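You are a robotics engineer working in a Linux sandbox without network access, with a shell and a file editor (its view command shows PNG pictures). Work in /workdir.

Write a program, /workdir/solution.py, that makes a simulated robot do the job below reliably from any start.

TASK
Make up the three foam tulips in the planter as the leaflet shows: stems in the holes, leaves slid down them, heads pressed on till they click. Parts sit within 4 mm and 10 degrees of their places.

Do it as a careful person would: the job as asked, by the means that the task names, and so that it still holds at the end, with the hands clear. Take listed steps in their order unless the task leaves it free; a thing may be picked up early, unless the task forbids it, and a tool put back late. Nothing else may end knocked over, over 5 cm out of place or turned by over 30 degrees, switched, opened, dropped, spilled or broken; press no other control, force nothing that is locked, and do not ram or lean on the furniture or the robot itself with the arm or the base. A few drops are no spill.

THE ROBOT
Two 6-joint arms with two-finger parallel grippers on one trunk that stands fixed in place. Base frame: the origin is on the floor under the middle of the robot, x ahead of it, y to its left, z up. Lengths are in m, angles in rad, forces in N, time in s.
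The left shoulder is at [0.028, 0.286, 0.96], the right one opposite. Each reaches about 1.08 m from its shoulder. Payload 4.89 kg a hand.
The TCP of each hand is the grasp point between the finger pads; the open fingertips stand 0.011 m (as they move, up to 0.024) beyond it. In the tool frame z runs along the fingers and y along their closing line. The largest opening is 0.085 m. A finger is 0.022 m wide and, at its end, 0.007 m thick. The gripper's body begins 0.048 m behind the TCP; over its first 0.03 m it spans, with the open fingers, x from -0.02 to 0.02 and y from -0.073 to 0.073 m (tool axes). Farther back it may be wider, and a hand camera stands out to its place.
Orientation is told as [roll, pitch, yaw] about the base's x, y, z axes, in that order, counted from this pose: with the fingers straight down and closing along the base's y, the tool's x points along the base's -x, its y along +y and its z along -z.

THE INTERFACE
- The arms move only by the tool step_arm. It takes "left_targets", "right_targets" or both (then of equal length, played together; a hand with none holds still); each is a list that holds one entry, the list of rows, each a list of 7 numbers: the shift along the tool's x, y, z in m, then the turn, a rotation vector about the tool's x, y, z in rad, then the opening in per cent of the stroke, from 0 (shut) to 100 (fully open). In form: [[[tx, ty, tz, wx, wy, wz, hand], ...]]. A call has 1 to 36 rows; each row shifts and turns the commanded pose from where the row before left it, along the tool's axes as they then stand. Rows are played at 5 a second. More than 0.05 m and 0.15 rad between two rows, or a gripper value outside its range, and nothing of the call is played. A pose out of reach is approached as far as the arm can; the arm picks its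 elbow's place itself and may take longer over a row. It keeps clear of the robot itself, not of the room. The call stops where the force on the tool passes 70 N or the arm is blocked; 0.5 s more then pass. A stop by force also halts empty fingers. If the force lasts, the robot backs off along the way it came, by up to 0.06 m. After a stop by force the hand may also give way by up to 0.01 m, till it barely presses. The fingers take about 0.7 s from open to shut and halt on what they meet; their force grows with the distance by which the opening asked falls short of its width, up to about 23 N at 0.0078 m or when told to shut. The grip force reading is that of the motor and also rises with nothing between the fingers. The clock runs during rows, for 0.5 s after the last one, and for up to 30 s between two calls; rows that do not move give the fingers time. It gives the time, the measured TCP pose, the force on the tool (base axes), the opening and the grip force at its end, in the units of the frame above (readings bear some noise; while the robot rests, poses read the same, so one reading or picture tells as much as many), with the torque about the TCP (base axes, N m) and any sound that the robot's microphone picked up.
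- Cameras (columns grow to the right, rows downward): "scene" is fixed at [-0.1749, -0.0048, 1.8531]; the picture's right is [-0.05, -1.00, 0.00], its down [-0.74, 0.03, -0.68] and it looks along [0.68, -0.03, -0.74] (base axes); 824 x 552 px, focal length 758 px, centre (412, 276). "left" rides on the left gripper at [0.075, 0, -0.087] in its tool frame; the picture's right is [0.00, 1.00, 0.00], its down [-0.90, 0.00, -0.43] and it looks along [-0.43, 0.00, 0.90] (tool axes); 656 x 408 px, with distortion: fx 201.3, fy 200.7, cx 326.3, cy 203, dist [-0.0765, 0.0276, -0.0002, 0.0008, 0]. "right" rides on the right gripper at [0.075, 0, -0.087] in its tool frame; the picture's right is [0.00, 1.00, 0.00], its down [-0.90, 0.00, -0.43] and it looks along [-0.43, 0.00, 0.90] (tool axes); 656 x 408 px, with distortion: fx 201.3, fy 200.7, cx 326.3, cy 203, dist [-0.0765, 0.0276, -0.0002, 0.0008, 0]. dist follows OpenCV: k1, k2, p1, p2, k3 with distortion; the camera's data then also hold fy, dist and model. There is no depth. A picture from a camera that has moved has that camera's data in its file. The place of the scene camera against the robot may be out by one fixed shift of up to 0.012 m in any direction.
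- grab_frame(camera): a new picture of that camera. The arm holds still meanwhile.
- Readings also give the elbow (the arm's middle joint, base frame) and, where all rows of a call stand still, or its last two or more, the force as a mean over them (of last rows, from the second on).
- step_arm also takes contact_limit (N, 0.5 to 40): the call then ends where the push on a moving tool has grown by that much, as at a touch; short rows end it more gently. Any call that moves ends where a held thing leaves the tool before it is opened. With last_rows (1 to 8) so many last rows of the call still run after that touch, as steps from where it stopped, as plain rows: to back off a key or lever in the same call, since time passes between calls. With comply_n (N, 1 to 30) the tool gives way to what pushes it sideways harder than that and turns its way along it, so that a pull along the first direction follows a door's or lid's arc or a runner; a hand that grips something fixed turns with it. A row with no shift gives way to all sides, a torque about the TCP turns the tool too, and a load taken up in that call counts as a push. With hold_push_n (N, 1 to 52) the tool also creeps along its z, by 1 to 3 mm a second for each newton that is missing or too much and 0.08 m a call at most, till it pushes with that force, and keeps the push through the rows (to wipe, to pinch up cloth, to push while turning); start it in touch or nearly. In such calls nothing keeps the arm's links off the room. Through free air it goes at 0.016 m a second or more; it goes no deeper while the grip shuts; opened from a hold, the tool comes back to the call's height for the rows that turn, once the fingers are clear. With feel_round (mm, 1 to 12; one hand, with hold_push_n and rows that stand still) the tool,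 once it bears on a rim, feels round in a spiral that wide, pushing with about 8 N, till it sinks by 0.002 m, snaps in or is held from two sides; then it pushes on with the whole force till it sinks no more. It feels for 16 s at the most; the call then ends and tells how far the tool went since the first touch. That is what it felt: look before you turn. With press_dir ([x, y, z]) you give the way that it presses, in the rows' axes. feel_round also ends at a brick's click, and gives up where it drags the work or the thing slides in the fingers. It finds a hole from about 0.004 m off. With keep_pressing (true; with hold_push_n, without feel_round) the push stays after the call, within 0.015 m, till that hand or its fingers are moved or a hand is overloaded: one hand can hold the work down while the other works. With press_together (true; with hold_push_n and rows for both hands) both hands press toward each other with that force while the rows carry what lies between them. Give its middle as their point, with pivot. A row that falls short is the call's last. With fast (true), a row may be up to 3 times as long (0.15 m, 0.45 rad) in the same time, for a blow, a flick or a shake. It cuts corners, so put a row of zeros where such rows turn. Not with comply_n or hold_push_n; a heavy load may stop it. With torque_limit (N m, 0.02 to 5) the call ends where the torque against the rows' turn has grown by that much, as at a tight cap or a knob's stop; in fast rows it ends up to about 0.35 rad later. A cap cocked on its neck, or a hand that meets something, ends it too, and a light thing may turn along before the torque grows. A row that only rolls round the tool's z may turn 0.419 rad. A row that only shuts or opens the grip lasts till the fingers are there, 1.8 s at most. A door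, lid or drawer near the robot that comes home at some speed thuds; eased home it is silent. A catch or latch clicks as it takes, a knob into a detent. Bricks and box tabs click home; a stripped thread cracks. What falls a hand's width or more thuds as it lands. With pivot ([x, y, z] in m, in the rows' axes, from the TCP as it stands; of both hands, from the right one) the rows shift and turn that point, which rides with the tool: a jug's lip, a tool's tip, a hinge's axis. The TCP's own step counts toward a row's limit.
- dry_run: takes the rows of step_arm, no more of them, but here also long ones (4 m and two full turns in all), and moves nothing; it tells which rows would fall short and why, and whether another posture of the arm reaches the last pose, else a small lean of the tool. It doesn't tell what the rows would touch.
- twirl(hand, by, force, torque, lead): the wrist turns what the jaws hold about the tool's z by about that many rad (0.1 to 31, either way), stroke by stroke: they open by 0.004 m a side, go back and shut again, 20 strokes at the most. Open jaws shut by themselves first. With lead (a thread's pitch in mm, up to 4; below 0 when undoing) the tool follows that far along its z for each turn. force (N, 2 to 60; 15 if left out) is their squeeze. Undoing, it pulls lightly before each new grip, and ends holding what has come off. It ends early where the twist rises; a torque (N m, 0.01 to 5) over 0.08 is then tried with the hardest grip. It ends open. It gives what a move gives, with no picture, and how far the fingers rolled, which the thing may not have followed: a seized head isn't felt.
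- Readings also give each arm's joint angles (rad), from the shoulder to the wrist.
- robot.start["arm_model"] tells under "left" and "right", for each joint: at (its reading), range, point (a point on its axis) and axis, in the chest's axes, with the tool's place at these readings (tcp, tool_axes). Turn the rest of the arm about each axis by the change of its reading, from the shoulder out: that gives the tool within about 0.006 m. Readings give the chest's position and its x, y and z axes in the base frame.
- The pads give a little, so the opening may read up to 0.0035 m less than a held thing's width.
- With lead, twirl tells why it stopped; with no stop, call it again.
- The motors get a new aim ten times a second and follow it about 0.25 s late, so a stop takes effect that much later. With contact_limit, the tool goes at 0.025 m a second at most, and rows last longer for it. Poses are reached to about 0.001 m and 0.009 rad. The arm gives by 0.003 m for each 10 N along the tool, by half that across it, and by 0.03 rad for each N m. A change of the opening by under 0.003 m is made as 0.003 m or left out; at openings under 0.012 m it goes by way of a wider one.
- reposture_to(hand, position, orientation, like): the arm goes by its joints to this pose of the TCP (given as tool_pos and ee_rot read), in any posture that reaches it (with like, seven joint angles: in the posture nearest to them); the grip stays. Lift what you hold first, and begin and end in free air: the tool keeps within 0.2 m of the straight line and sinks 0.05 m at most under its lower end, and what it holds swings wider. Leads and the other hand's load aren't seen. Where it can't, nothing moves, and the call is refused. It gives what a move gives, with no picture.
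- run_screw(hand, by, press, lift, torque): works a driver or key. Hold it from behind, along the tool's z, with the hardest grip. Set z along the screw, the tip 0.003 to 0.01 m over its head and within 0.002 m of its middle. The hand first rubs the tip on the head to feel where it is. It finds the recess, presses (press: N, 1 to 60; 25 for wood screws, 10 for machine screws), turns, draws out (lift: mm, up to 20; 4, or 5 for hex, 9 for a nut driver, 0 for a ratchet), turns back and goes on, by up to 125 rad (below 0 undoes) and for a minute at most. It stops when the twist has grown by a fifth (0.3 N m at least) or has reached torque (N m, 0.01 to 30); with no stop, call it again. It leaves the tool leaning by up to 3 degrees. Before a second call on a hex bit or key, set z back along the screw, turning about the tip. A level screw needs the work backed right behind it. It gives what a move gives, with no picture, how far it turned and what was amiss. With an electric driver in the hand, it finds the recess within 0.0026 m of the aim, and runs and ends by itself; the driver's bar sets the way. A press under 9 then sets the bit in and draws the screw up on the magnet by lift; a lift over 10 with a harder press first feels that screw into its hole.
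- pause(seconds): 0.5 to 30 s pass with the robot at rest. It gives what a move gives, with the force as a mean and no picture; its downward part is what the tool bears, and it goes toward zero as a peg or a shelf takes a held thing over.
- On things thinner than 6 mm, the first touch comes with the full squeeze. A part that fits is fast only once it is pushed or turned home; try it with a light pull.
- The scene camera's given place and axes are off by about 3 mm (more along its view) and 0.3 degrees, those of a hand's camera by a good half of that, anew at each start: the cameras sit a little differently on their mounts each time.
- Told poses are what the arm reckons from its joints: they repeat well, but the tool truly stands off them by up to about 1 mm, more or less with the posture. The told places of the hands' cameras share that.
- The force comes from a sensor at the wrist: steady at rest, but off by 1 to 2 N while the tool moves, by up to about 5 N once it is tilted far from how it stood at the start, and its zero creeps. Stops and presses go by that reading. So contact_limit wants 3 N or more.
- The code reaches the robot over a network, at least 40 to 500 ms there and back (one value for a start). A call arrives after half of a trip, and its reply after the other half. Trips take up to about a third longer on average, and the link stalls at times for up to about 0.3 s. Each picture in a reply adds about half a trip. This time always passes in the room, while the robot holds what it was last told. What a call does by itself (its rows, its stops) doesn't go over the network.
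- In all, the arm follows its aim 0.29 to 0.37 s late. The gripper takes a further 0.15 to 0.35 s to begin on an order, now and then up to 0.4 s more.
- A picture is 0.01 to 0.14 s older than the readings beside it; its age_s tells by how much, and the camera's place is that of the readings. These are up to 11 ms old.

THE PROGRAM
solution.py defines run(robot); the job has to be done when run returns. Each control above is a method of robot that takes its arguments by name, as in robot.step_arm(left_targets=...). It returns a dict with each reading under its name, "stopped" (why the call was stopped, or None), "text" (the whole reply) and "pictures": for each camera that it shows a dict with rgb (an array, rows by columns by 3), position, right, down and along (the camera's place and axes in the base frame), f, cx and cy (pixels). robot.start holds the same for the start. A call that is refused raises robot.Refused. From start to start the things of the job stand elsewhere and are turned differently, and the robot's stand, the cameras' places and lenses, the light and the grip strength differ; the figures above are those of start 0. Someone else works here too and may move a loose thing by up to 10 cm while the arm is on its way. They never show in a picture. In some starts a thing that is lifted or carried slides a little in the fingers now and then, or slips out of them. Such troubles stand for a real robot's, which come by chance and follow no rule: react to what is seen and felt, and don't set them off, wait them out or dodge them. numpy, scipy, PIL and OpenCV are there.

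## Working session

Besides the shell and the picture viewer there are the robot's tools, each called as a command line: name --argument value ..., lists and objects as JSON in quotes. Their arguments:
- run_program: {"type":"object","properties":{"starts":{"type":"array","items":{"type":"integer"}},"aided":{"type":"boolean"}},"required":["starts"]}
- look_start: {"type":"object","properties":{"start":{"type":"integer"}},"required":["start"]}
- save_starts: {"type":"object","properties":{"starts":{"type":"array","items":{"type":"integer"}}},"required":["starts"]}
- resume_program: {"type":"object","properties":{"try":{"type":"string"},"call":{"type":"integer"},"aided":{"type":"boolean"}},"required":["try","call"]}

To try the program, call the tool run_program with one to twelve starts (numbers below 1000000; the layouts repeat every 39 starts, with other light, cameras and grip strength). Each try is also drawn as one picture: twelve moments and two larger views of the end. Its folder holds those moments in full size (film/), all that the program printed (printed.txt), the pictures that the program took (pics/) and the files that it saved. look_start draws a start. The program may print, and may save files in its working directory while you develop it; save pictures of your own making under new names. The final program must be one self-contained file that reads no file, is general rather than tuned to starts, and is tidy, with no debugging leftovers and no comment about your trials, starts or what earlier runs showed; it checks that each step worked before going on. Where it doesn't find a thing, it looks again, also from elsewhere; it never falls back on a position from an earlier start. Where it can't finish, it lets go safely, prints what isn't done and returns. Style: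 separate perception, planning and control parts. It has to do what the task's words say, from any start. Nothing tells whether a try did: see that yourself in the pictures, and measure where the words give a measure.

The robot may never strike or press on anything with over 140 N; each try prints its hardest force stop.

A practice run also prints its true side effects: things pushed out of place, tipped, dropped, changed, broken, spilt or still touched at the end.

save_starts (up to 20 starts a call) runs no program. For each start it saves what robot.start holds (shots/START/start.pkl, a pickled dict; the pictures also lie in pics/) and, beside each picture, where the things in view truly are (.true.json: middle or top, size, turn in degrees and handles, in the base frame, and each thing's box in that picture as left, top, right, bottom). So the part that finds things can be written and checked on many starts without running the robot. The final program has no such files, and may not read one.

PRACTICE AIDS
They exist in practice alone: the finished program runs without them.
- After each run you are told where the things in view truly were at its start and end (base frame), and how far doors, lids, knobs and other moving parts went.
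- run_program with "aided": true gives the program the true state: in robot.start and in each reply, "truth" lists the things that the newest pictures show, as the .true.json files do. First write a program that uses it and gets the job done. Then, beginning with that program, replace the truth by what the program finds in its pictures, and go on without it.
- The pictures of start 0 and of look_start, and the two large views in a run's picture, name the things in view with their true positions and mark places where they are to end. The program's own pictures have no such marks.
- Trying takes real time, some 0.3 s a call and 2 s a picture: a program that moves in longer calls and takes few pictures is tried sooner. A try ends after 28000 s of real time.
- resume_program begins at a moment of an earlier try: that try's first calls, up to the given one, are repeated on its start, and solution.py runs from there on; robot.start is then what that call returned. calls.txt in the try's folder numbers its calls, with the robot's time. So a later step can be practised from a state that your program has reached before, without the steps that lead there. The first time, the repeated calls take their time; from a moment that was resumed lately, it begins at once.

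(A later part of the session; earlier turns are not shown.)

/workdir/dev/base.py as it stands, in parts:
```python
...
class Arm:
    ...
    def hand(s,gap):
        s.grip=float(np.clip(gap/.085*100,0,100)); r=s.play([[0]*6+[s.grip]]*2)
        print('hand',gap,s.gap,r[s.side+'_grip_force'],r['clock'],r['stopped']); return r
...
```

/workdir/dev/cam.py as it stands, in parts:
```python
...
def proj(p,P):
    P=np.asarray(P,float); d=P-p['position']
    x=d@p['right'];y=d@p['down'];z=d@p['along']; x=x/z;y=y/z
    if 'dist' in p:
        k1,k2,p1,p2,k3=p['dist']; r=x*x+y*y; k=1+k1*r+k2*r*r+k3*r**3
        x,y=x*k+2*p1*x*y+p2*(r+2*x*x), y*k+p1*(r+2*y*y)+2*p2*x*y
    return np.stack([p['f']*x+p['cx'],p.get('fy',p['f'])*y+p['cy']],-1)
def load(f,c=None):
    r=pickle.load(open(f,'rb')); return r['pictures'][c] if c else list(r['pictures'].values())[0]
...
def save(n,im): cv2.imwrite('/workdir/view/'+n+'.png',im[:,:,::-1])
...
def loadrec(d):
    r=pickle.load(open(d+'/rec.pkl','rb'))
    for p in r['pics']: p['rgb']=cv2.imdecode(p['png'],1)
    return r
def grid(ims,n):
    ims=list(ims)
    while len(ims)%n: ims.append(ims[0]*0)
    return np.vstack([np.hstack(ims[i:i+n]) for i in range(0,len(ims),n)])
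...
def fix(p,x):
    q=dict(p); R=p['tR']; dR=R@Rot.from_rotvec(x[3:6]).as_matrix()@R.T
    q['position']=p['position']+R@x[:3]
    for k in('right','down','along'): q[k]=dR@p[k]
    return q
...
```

View /workdir/view/a.png

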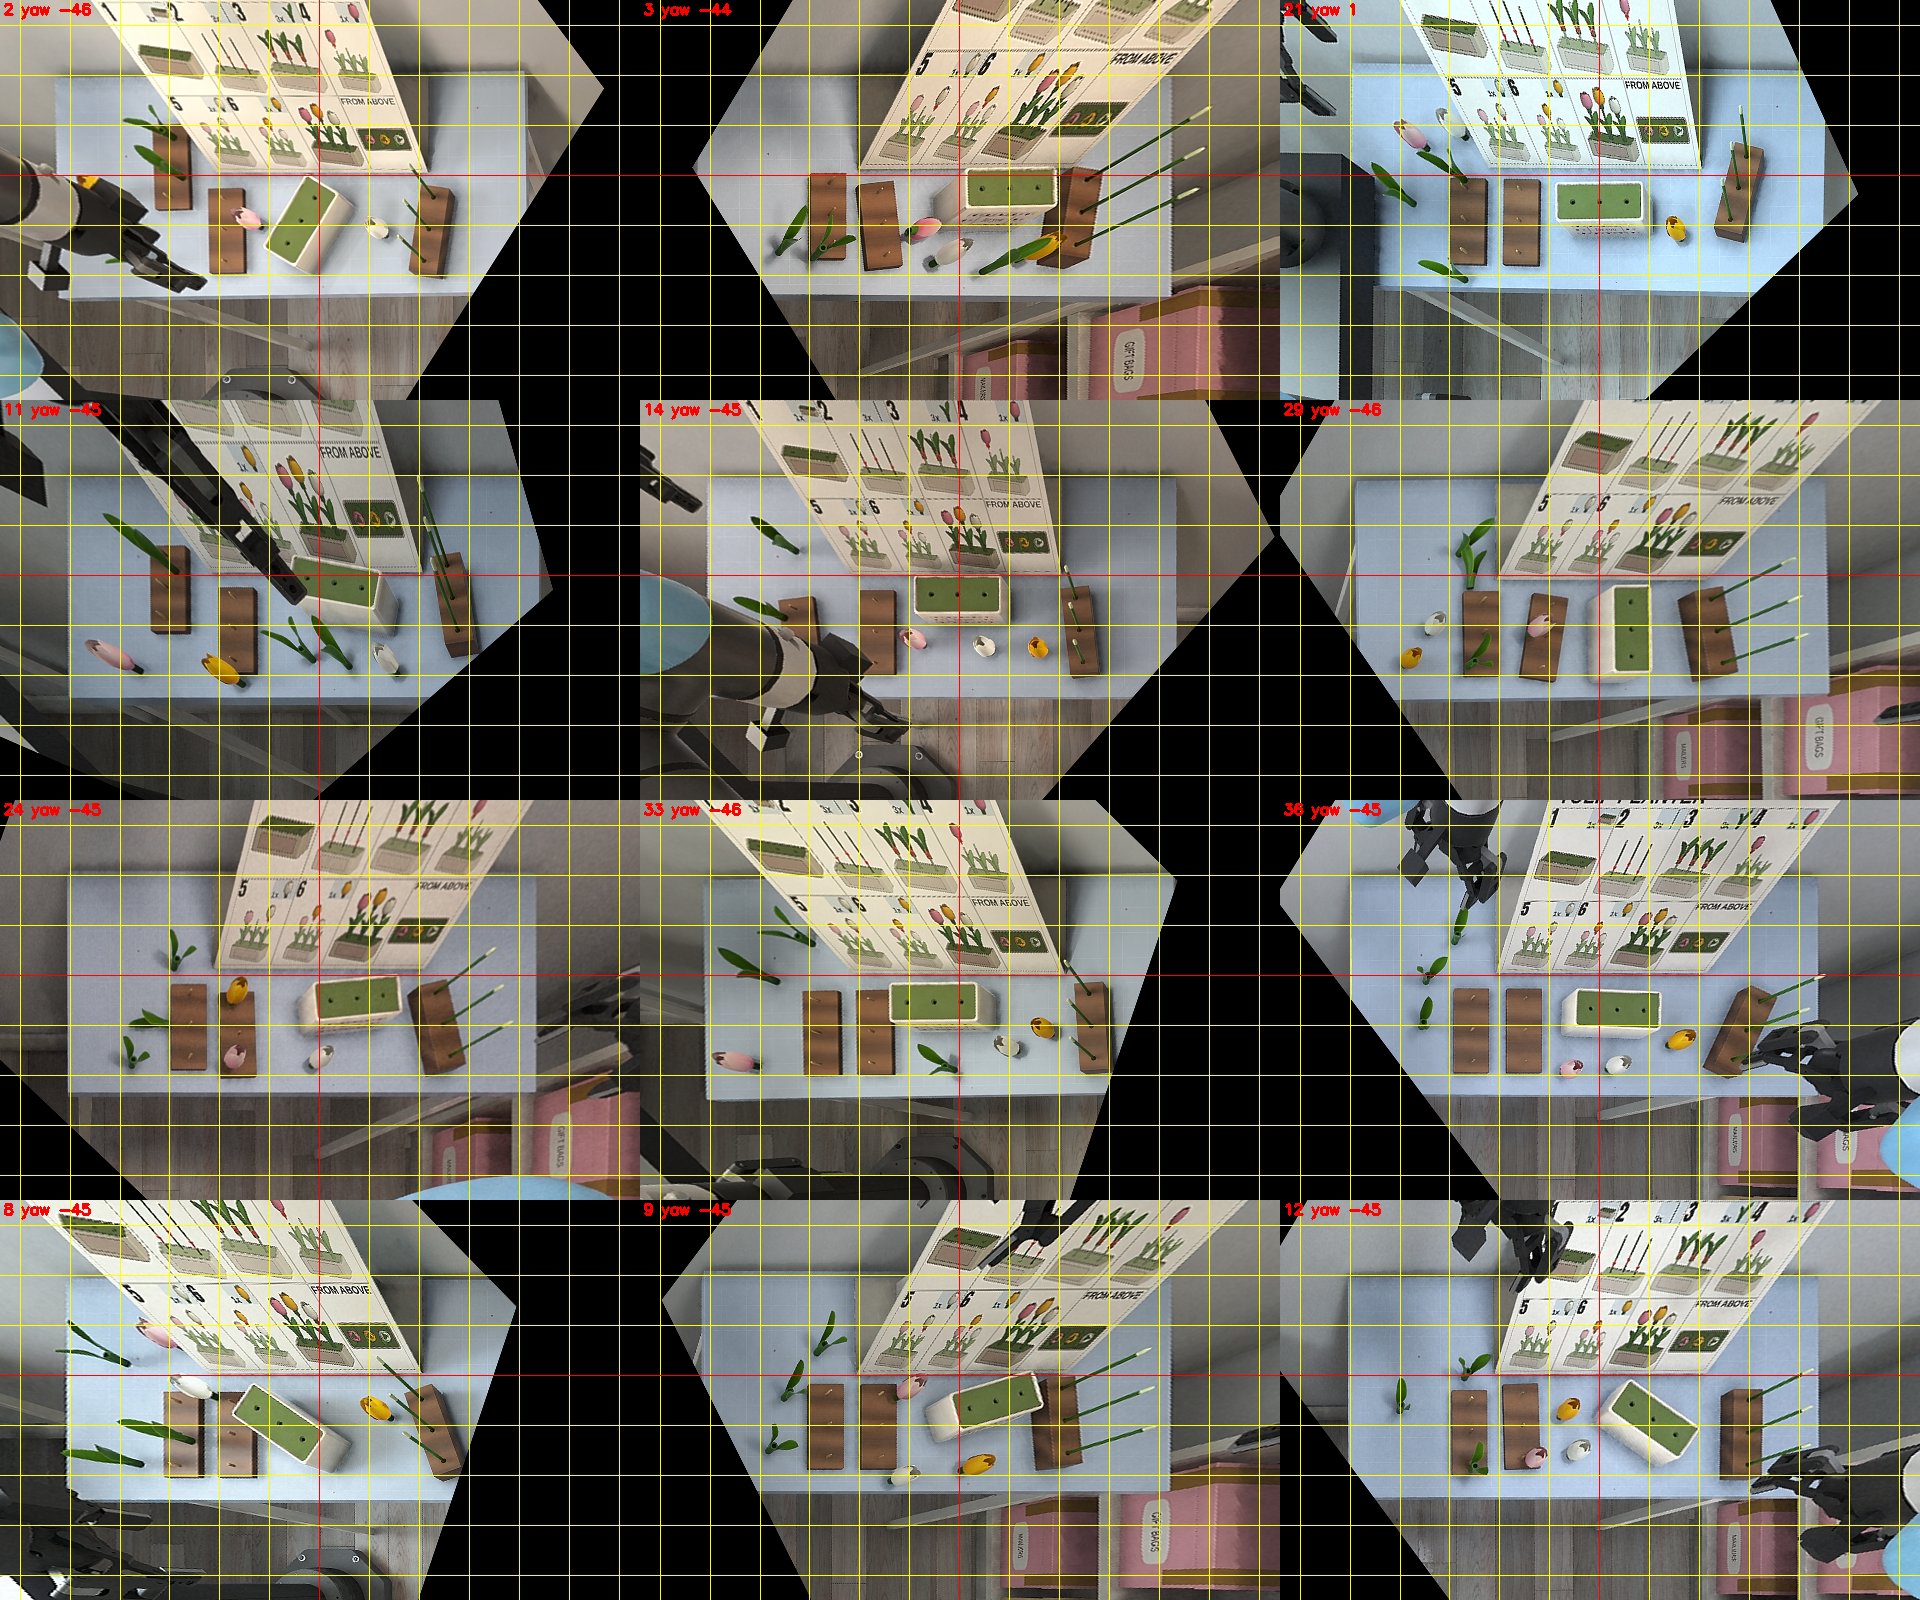

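```bash
mkdir -p /workdir/src; cd /workdir/src; cat > 1_geometry.py <<'E'
"""Make up three foam tulips in their planter, as the leaflet shows.

The parts of this file, in order: geometry, the kit and the hand, perception,
planning, control, and the job that ties them together. Poses are 4x4 matrices
in the base frame and may be stacked; lengths are in m and angles in rad.
"""
import functools
import itertools
from dataclasses import dataclass

import cv2
import numpy as np
from scipy.optimize import least_squares
from scipy.spatial import ConvexHull, cKDTree
from scipy.spatial.transform import Rotation

# =============================================================================
# Geometry
# =============================================================================

MM = 0.001
DEG = np.pi / 180
X, Y, Z = np.eye(3)
inv = np.linalg.inv
norm = functools.partial(np.linalg.norm, axis=-1)


def pose(position=(0, 0, 0), turn=(0, 0, 0)):
    """The pose with this position and rotation vector."""
    position, turn = np.broadcast_arrays(np.asarray(position, float), np.asarray(turn, float))
    stack = position.shape[:-1]
    out = np.zeros(stack + (4, 4))
    out[..., :3, :3] = Rotation.from_rotvec(turn.reshape(-1, 3).copy()).as_matrix().reshape(stack + (3, 3))
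    out[..., :3, 3] = position
    out[..., 3, 3] = 1
    return out


def rise(height):
    return pose(np.multiply.outer(height, Z))


def spin(angle):
    return pose(turn=np.multiply.outer(angle, Z))


def lean(angle):
    return pose(turn=np.multiply.outer(angle, Y))


def origin(place):
    return place[..., :3, 3]


def axis(place):
    return place[..., :3, 2]


def heading(place):
    return np.arctan2(place[..., 1, 0], place[..., 0, 0])


def tilt(place):
    return np.arccos(np.clip(place[..., 2, 2], -1, 1))


def turn_of(place):
    """The rotation vector of a pose."""
    vectors = Rotation.from_matrix(place[..., :3, :3].reshape(-1, 3, 3)).as_rotvec()
    return vectors.reshape(place.shape[:-2] + (3,))


def at(position, place):
    """A pose turned like `place` that stands at `position`."""
    return pose(position - origin(place)) @ place


def apply(place, points):
    return points @ np.swapaxes(place[..., :3, :3], -1, -2) + place[..., None, :3, 3]


def wrap(angle, period=2 * np.pi):
    return (angle + period / 2) % period - period / 2


def ramp(value, low, high):
    """0 at `low`, rising evenly to 1 at `high`."""
    return np.clip((value - low) / (high - low), 0, 1)


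def between(start, end, count):
    """`count` poses on the straight way from `start` to `end`, the last one being `end`."""
    share = np.arange(1, count + 1)[:, None] / count
    step = inv(start) @ end
    return start @ pose(share * origin(step), share * turn_of(step))


class Shape:
    """A rigid body made of convex pieces, each given as (colour, corner points in mm)."""

    def __init__(self, pieces, spacing=5 * MM):
        self.colours = np.array([colour for colour, _ in pieces])
        self.corners = [np.asarray(corners, float) * MM for _, corners in pieces]
        self.hulls = [ConvexHull(corners) for corners in self.corners]
        faces = [np.unique(hull.equations.round(5), axis=0) for hull in self.hulls]
        self.faces = np.vstack(faces)
        self.first_face = np.cumsum([0] + [len(f) for f in faces[:-1]])
        self.spacing = spacing
        every = np.vstack(self.corners)
        self.middle = (every.min(0) + every.max(0)) / 2
        self.radius = norm(every - self.middle).max()

    @functools.cached_property
    def cloud(self):
        """Points spread over the surface."""
        points = []
        for hull in self.hulls:
            for triangle in hull.points[hull.simplices]:
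                steps = int(1.5 * norm(triangle - np.roll(triangle, 1, 0)).max() / self.spacing) + 1
                i, j = np.triu_indices(steps + 1)
                points.append(np.column_stack([i, j - i, steps - j]) / steps @ triangle)
        points = np.vstack(points)
        points = points[np.argsort(-norm(points - self.middle))]
        return points[np.unique(np.round(points / self.spacing), axis=0, return_index=True)[1]]

    def distance(self, points):
        """How far points lie outside the body at least (negative inside)."""
        heights = self.faces[:, :3] @ points.T + self.faces[:, 3:]
        return np.min([part.max(0) for part in np.split(heights, self.first_face[1:])], axis=0)

    def hits(self, start, rays):
        """At what multiple of each ray it enters each piece (inf where it misses)."""
        slope = rays @ self.faces[:, :3].T
        crossing = -(self.faces[:, :3] @ start + self.faces[:, 3]) / np.where(slope == 0, 1e-12, slope)
        enter = np.maximum.reduceat(np.where(slope < 0, crossing, 0), self.first_face, axis=1)
        leave = np.minimum.reduceat(np.where(slope < 0, np.inf, crossing), self.first_face, axis=1)
        return np.where(enter < leave, enter, np.inf)


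def box(xs, ys, zs):
    return np.array(list(itertools.product(xs, ys, zs)), float)


def lathe(profile, centre=(0, 0), sides=16):
    """The corners of a round body with the profile [(radius, height), ...]."""
    angles = np.arange(sides) * 2 * np.pi / sides
    return np.array([(centre[0] + r * np.cos(a), centre[1] + r * np.sin(a), z) for r, z in profile for a in angles])


def rounded_box(length, width, corner, zs):
    return np.vstack([lathe([(corner, z) for z in zs], (sx * (length / 2 - corner), sy * (width / 2 - corner)))
                      for sx in (-1, 1) for sy in (-1, 1)])


def prism(outline_yz, half_width):
    return np.array([(x, y, z) for x in (-half_width, half_width) for y, z in outline_yz], float)


@dataclass(eq=False)
class Thing:
    name: str
    shape: Shape
    place: np.ndarray

    @property
    def middle(self):
        return apply(self.place, self.shape.middle[None])[0]

    @property
    def cloud(self):
        return apply(self.place, self.shape.cloud)


E
cat > 2_kit.py <<'E'
# =============================================================================
# The kit and the hand. A thing's frame stands at the middle of its foot, z up.
# =============================================================================

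TABLE_TOP = 0.72
TABLE_SIZE = (0.94, 0.44)
SOIL_HEIGHT = 56 * MM
HOLE_SPACING = 50 * MM
HOLE_DEPTHS = (48 * MM, 28 * MM, 48 * MM)
STEM_LENGTH = 140 * MM
HEAD_SOCKET = 14 * MM

BLADE = np.array([  # rows of one edge, the midrib and the other edge, from the root to the tip
    [(7.4, 0.5, 12.6), (8.0, 0, 12.6), (7.2, -0.5, 12.6)],
    [(6.5, 5.4, 22.2), (8.8, 0, 21.8), (5.7, -5.0, 22.3)],
    [(6.9, 8.0, 32.0), (10.6, 0, 31.1), (6.6, -7.8, 32.1)],
    [(8.4, 9.4, 42.0), (13.3, 0, 40.3), (9.1, -9.6, 41.7)],
    [(11.3, 9.7, 52.1), (17.0, 0, 49.6), (13.3, -10.4, 51.2)],
    [(14.8, 9.1, 60.0), (20.5, 0, 57.0), (17.6, -10.2, 58.5)],
    [(19.5, 7.5, 67.5), (24.7, 0, 64.4), (22.6, -8.9, 65.6)],
    [(24.2, 5.2, 72.6), (28.2, 0, 69.9), (26.8, -6.5, 70.8)],
    [(30.5, 0.4, 74.7), (31.1, 0, 74.3), (30.7, -0.5, 74.6)]])
BLOOM = [(6.5, 13), (10.5, 15.5), (14.3, 20.5), (16.5, 27), (17.3, 35), (16.6, 44), (14.6, 53), (11.5, 59)]

PARTS = {
    'stem': Shape([('green', lathe([(2.4, 0), (3, 1), (3, 126)])),
                   ('pale', lathe([(3, 126), (3, 135.5), (2.3, 138.5), (0.9, 140)]))], 4 * MM),
    'leaf': Shape([('green', lathe([(6.7, 0), (6.7, 25.5)]))]
                  + [('green', BLADE[i:i + 2].reshape(-1, 3) * (side, side, 1))
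                     for side in (1, -1) for i in range(len(BLADE) - 1)], 4 * MM),
    **{colour: Shape([('green', lathe([(6.2, 0), (6.2, 14)])), (colour, lathe(BLOOM))])
       for colour in ('pink', 'yellow', 'white')}}
HEADS = ('pink', 'yellow', 'white')

PLANTER = Shape([('cream', rounded_box(164, 74, 6, (0, 58)))], 7 * MM)
SOIL = Shape([('soil', rounded_box(155, 65, 4, (56.5, 57)))])
RACK = Shape([('wood', box((-84, 84), (-28, 28), (0, 32)))], 7 * MM)
BOARD = Shape([('wood', box((-84, 84), (-35, 35), (0, 10)))]
              + [('wood', box((x - 3, x + 3), (-3, 3), (10, 26))) for x in (-56, 0, 56)], 7 * MM)
LEAFLET = Shape([('cream', prism([(0, 0), (153, 265), (193, 0)], 210))], 12 * MM)

# What the leaflet shows. The planter's x runs from left to right as seen from its printed side,
# its holes are counted that way, and turns are counted from it.
STEPS = ([('stem', hole) for hole in range(3)] + [('leaf', hole) for hole in range(3)]
         + [('pink', 0), ('white', 2), ('yellow', 1)])
LEAF_TURN = 64 * DEG

STROKE = 85 * MM
PAD_LENGTH = 37.5 * MM
DOWN = lean(np.pi)


def fingertip(gap):
    """How far the fingertips stand beyond the TCP at this opening."""
    swing = np.arcsin(gap / (2 * 57.5 * MM) - np.sin(5.7 * DEG))
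    return 11 * MM + 57.5 * MM * (np.cos(swing) - np.cos(39.8 * DEG))


def gripper(gap):
    """The hand's shape in the tool frame at this opening."""
    return _gripper(round(gap / MM))


@functools.cache
def _gripper(gap):
    inner, tip = gap / 2, fingertip(gap * MM) / MM
    finger = [prism([(inner, tip), (inner + 7, tip), (inner + 9, tip - 38), (inner, tip - 38)], 11),
              prism([(inner + 7, tip - 17), (inner + 13, tip - 22), (inner + 32, tip - 48), (inner + 30, tip - 56),
                     (inner + 4, tip - 50), (inner + 4, tip - 38)], 13.5),
              prism([(inner + 4, tip - 41), (inner + 12, tip - 37), (inner + 20, tip - 44), (21, -81), (7, -75)], 19.5),
              prism([(inner + 32, tip - 47), (inner + 19, tip - 52), (30, -88), (62 + inner * 0.27, -63 - inner * 0.4),
                     (58, -58 - inner * 0.8)], 13.5)]
    body = [prism([(-13, -70), (13, -70), (38, -80), (38, -100), (-38, -100), (-38, -80)], 30),
            prism([(-14, -50), (14, -50), (20, -75), (-20, -75)], 18),
            lathe([(44, -100), (44, -250)], sides=8),
            box((-75, -40), (-25, 25), (-160, -105))]
    camera = [box((40, 102), (-24, 24), (-135, -100)), box((62, 98), (-24, 24), (-105, -92))]
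    return Shape([('hand', piece * (1, side, 1)) for piece in finger for side in (1, -1)]
                 + [('hand', piece) for piece in body + camera], 12 * MM)


E
cd ../dev; cat > t10.py <<'E'
import sys
exec(open('../src/1_geometry.py').read()); exec(open('../src/2_kit.py').read())
import cam,pickle
def draw(im,p,shape,T,k=1,col=(255,255,0)):
    for c in shape.corners:
        w=apply(T,c); d=(w-p['position'])@p['along']
        if d.min()<.012: continue
        from scipy.spatial import ConvexHull
        uv=cam.proj(p,w); h=cv2.convexHull(uv.astype(np.float32),returnPoints=False).ravel()
        pts=np.vstack([np.linspace(w[a],w[b],8) for a,b in zip(h,np.roll(h,-1))])
        cv2.polylines(im,[np.round((cam.proj(p,pts)+.5)*k-.5).astype(np.int32)],True,col,1)
r=cam.loadrec('../runs/008_start7'); x=np.load('cal7.npy'); ims=[]
for p in r['pics']:
    if p['tag']=='grip':
        T=np.eye(4); T[:3,:3]=p['tR']; T[:3,3]=p['tp']
        print(p['side'],p['gap'],p['tp'])
        q=cam.fix(p,x) if p['side']=='right' else p
        im=(255*(p['rgb']/255.)**.55).astype(np.uint8); draw(im,q,gripper(p['gap']),T); ims.append(cv2.resize(im,(656,408)))
for s in (2,14,19,36,12,9):
    st=pickle.load(open(f'../shots/{s}/start.pkl','rb')); p=st['pictures']['scene']; k=3
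    im=cv2.resize((255*(p['rgb']/255.)**.6).astype(np.uint8),None,fx=k,fy=k,interpolation=cv2.INTER_CUBIC)
    T=pose(st['right_tool_pos'],Rotation.from_euler('xyz',st['right_ee_rot']).as_rotvec())@DOWN
    draw(im,p,gripper(.085),T,k); c=cam.proj(p,apply(T,np.array([[0,0,-.08]]))[0])*k
    ims.append(cv2.warpAffine(im,np.array([[1.,0,328-c[0]],[0,1,204-c[1]]]),(656,408)))
cam.save('a',cam.grid(ims,3))
E
python t10.py
```

```text
left 0.0852 [0.4994 0.0498 0.95  ]
left 0.0852 [0.4994 0.0498 0.95  ]
left 0.0852 [0.3504 0.1344 1.0185]
left 0.0852 [0.3504 0.1344 1.0185]
left 0.0852 [0.5992 0.0603 0.9988]
left 0.0852 [0.5992 0.0603 0.9988]
```

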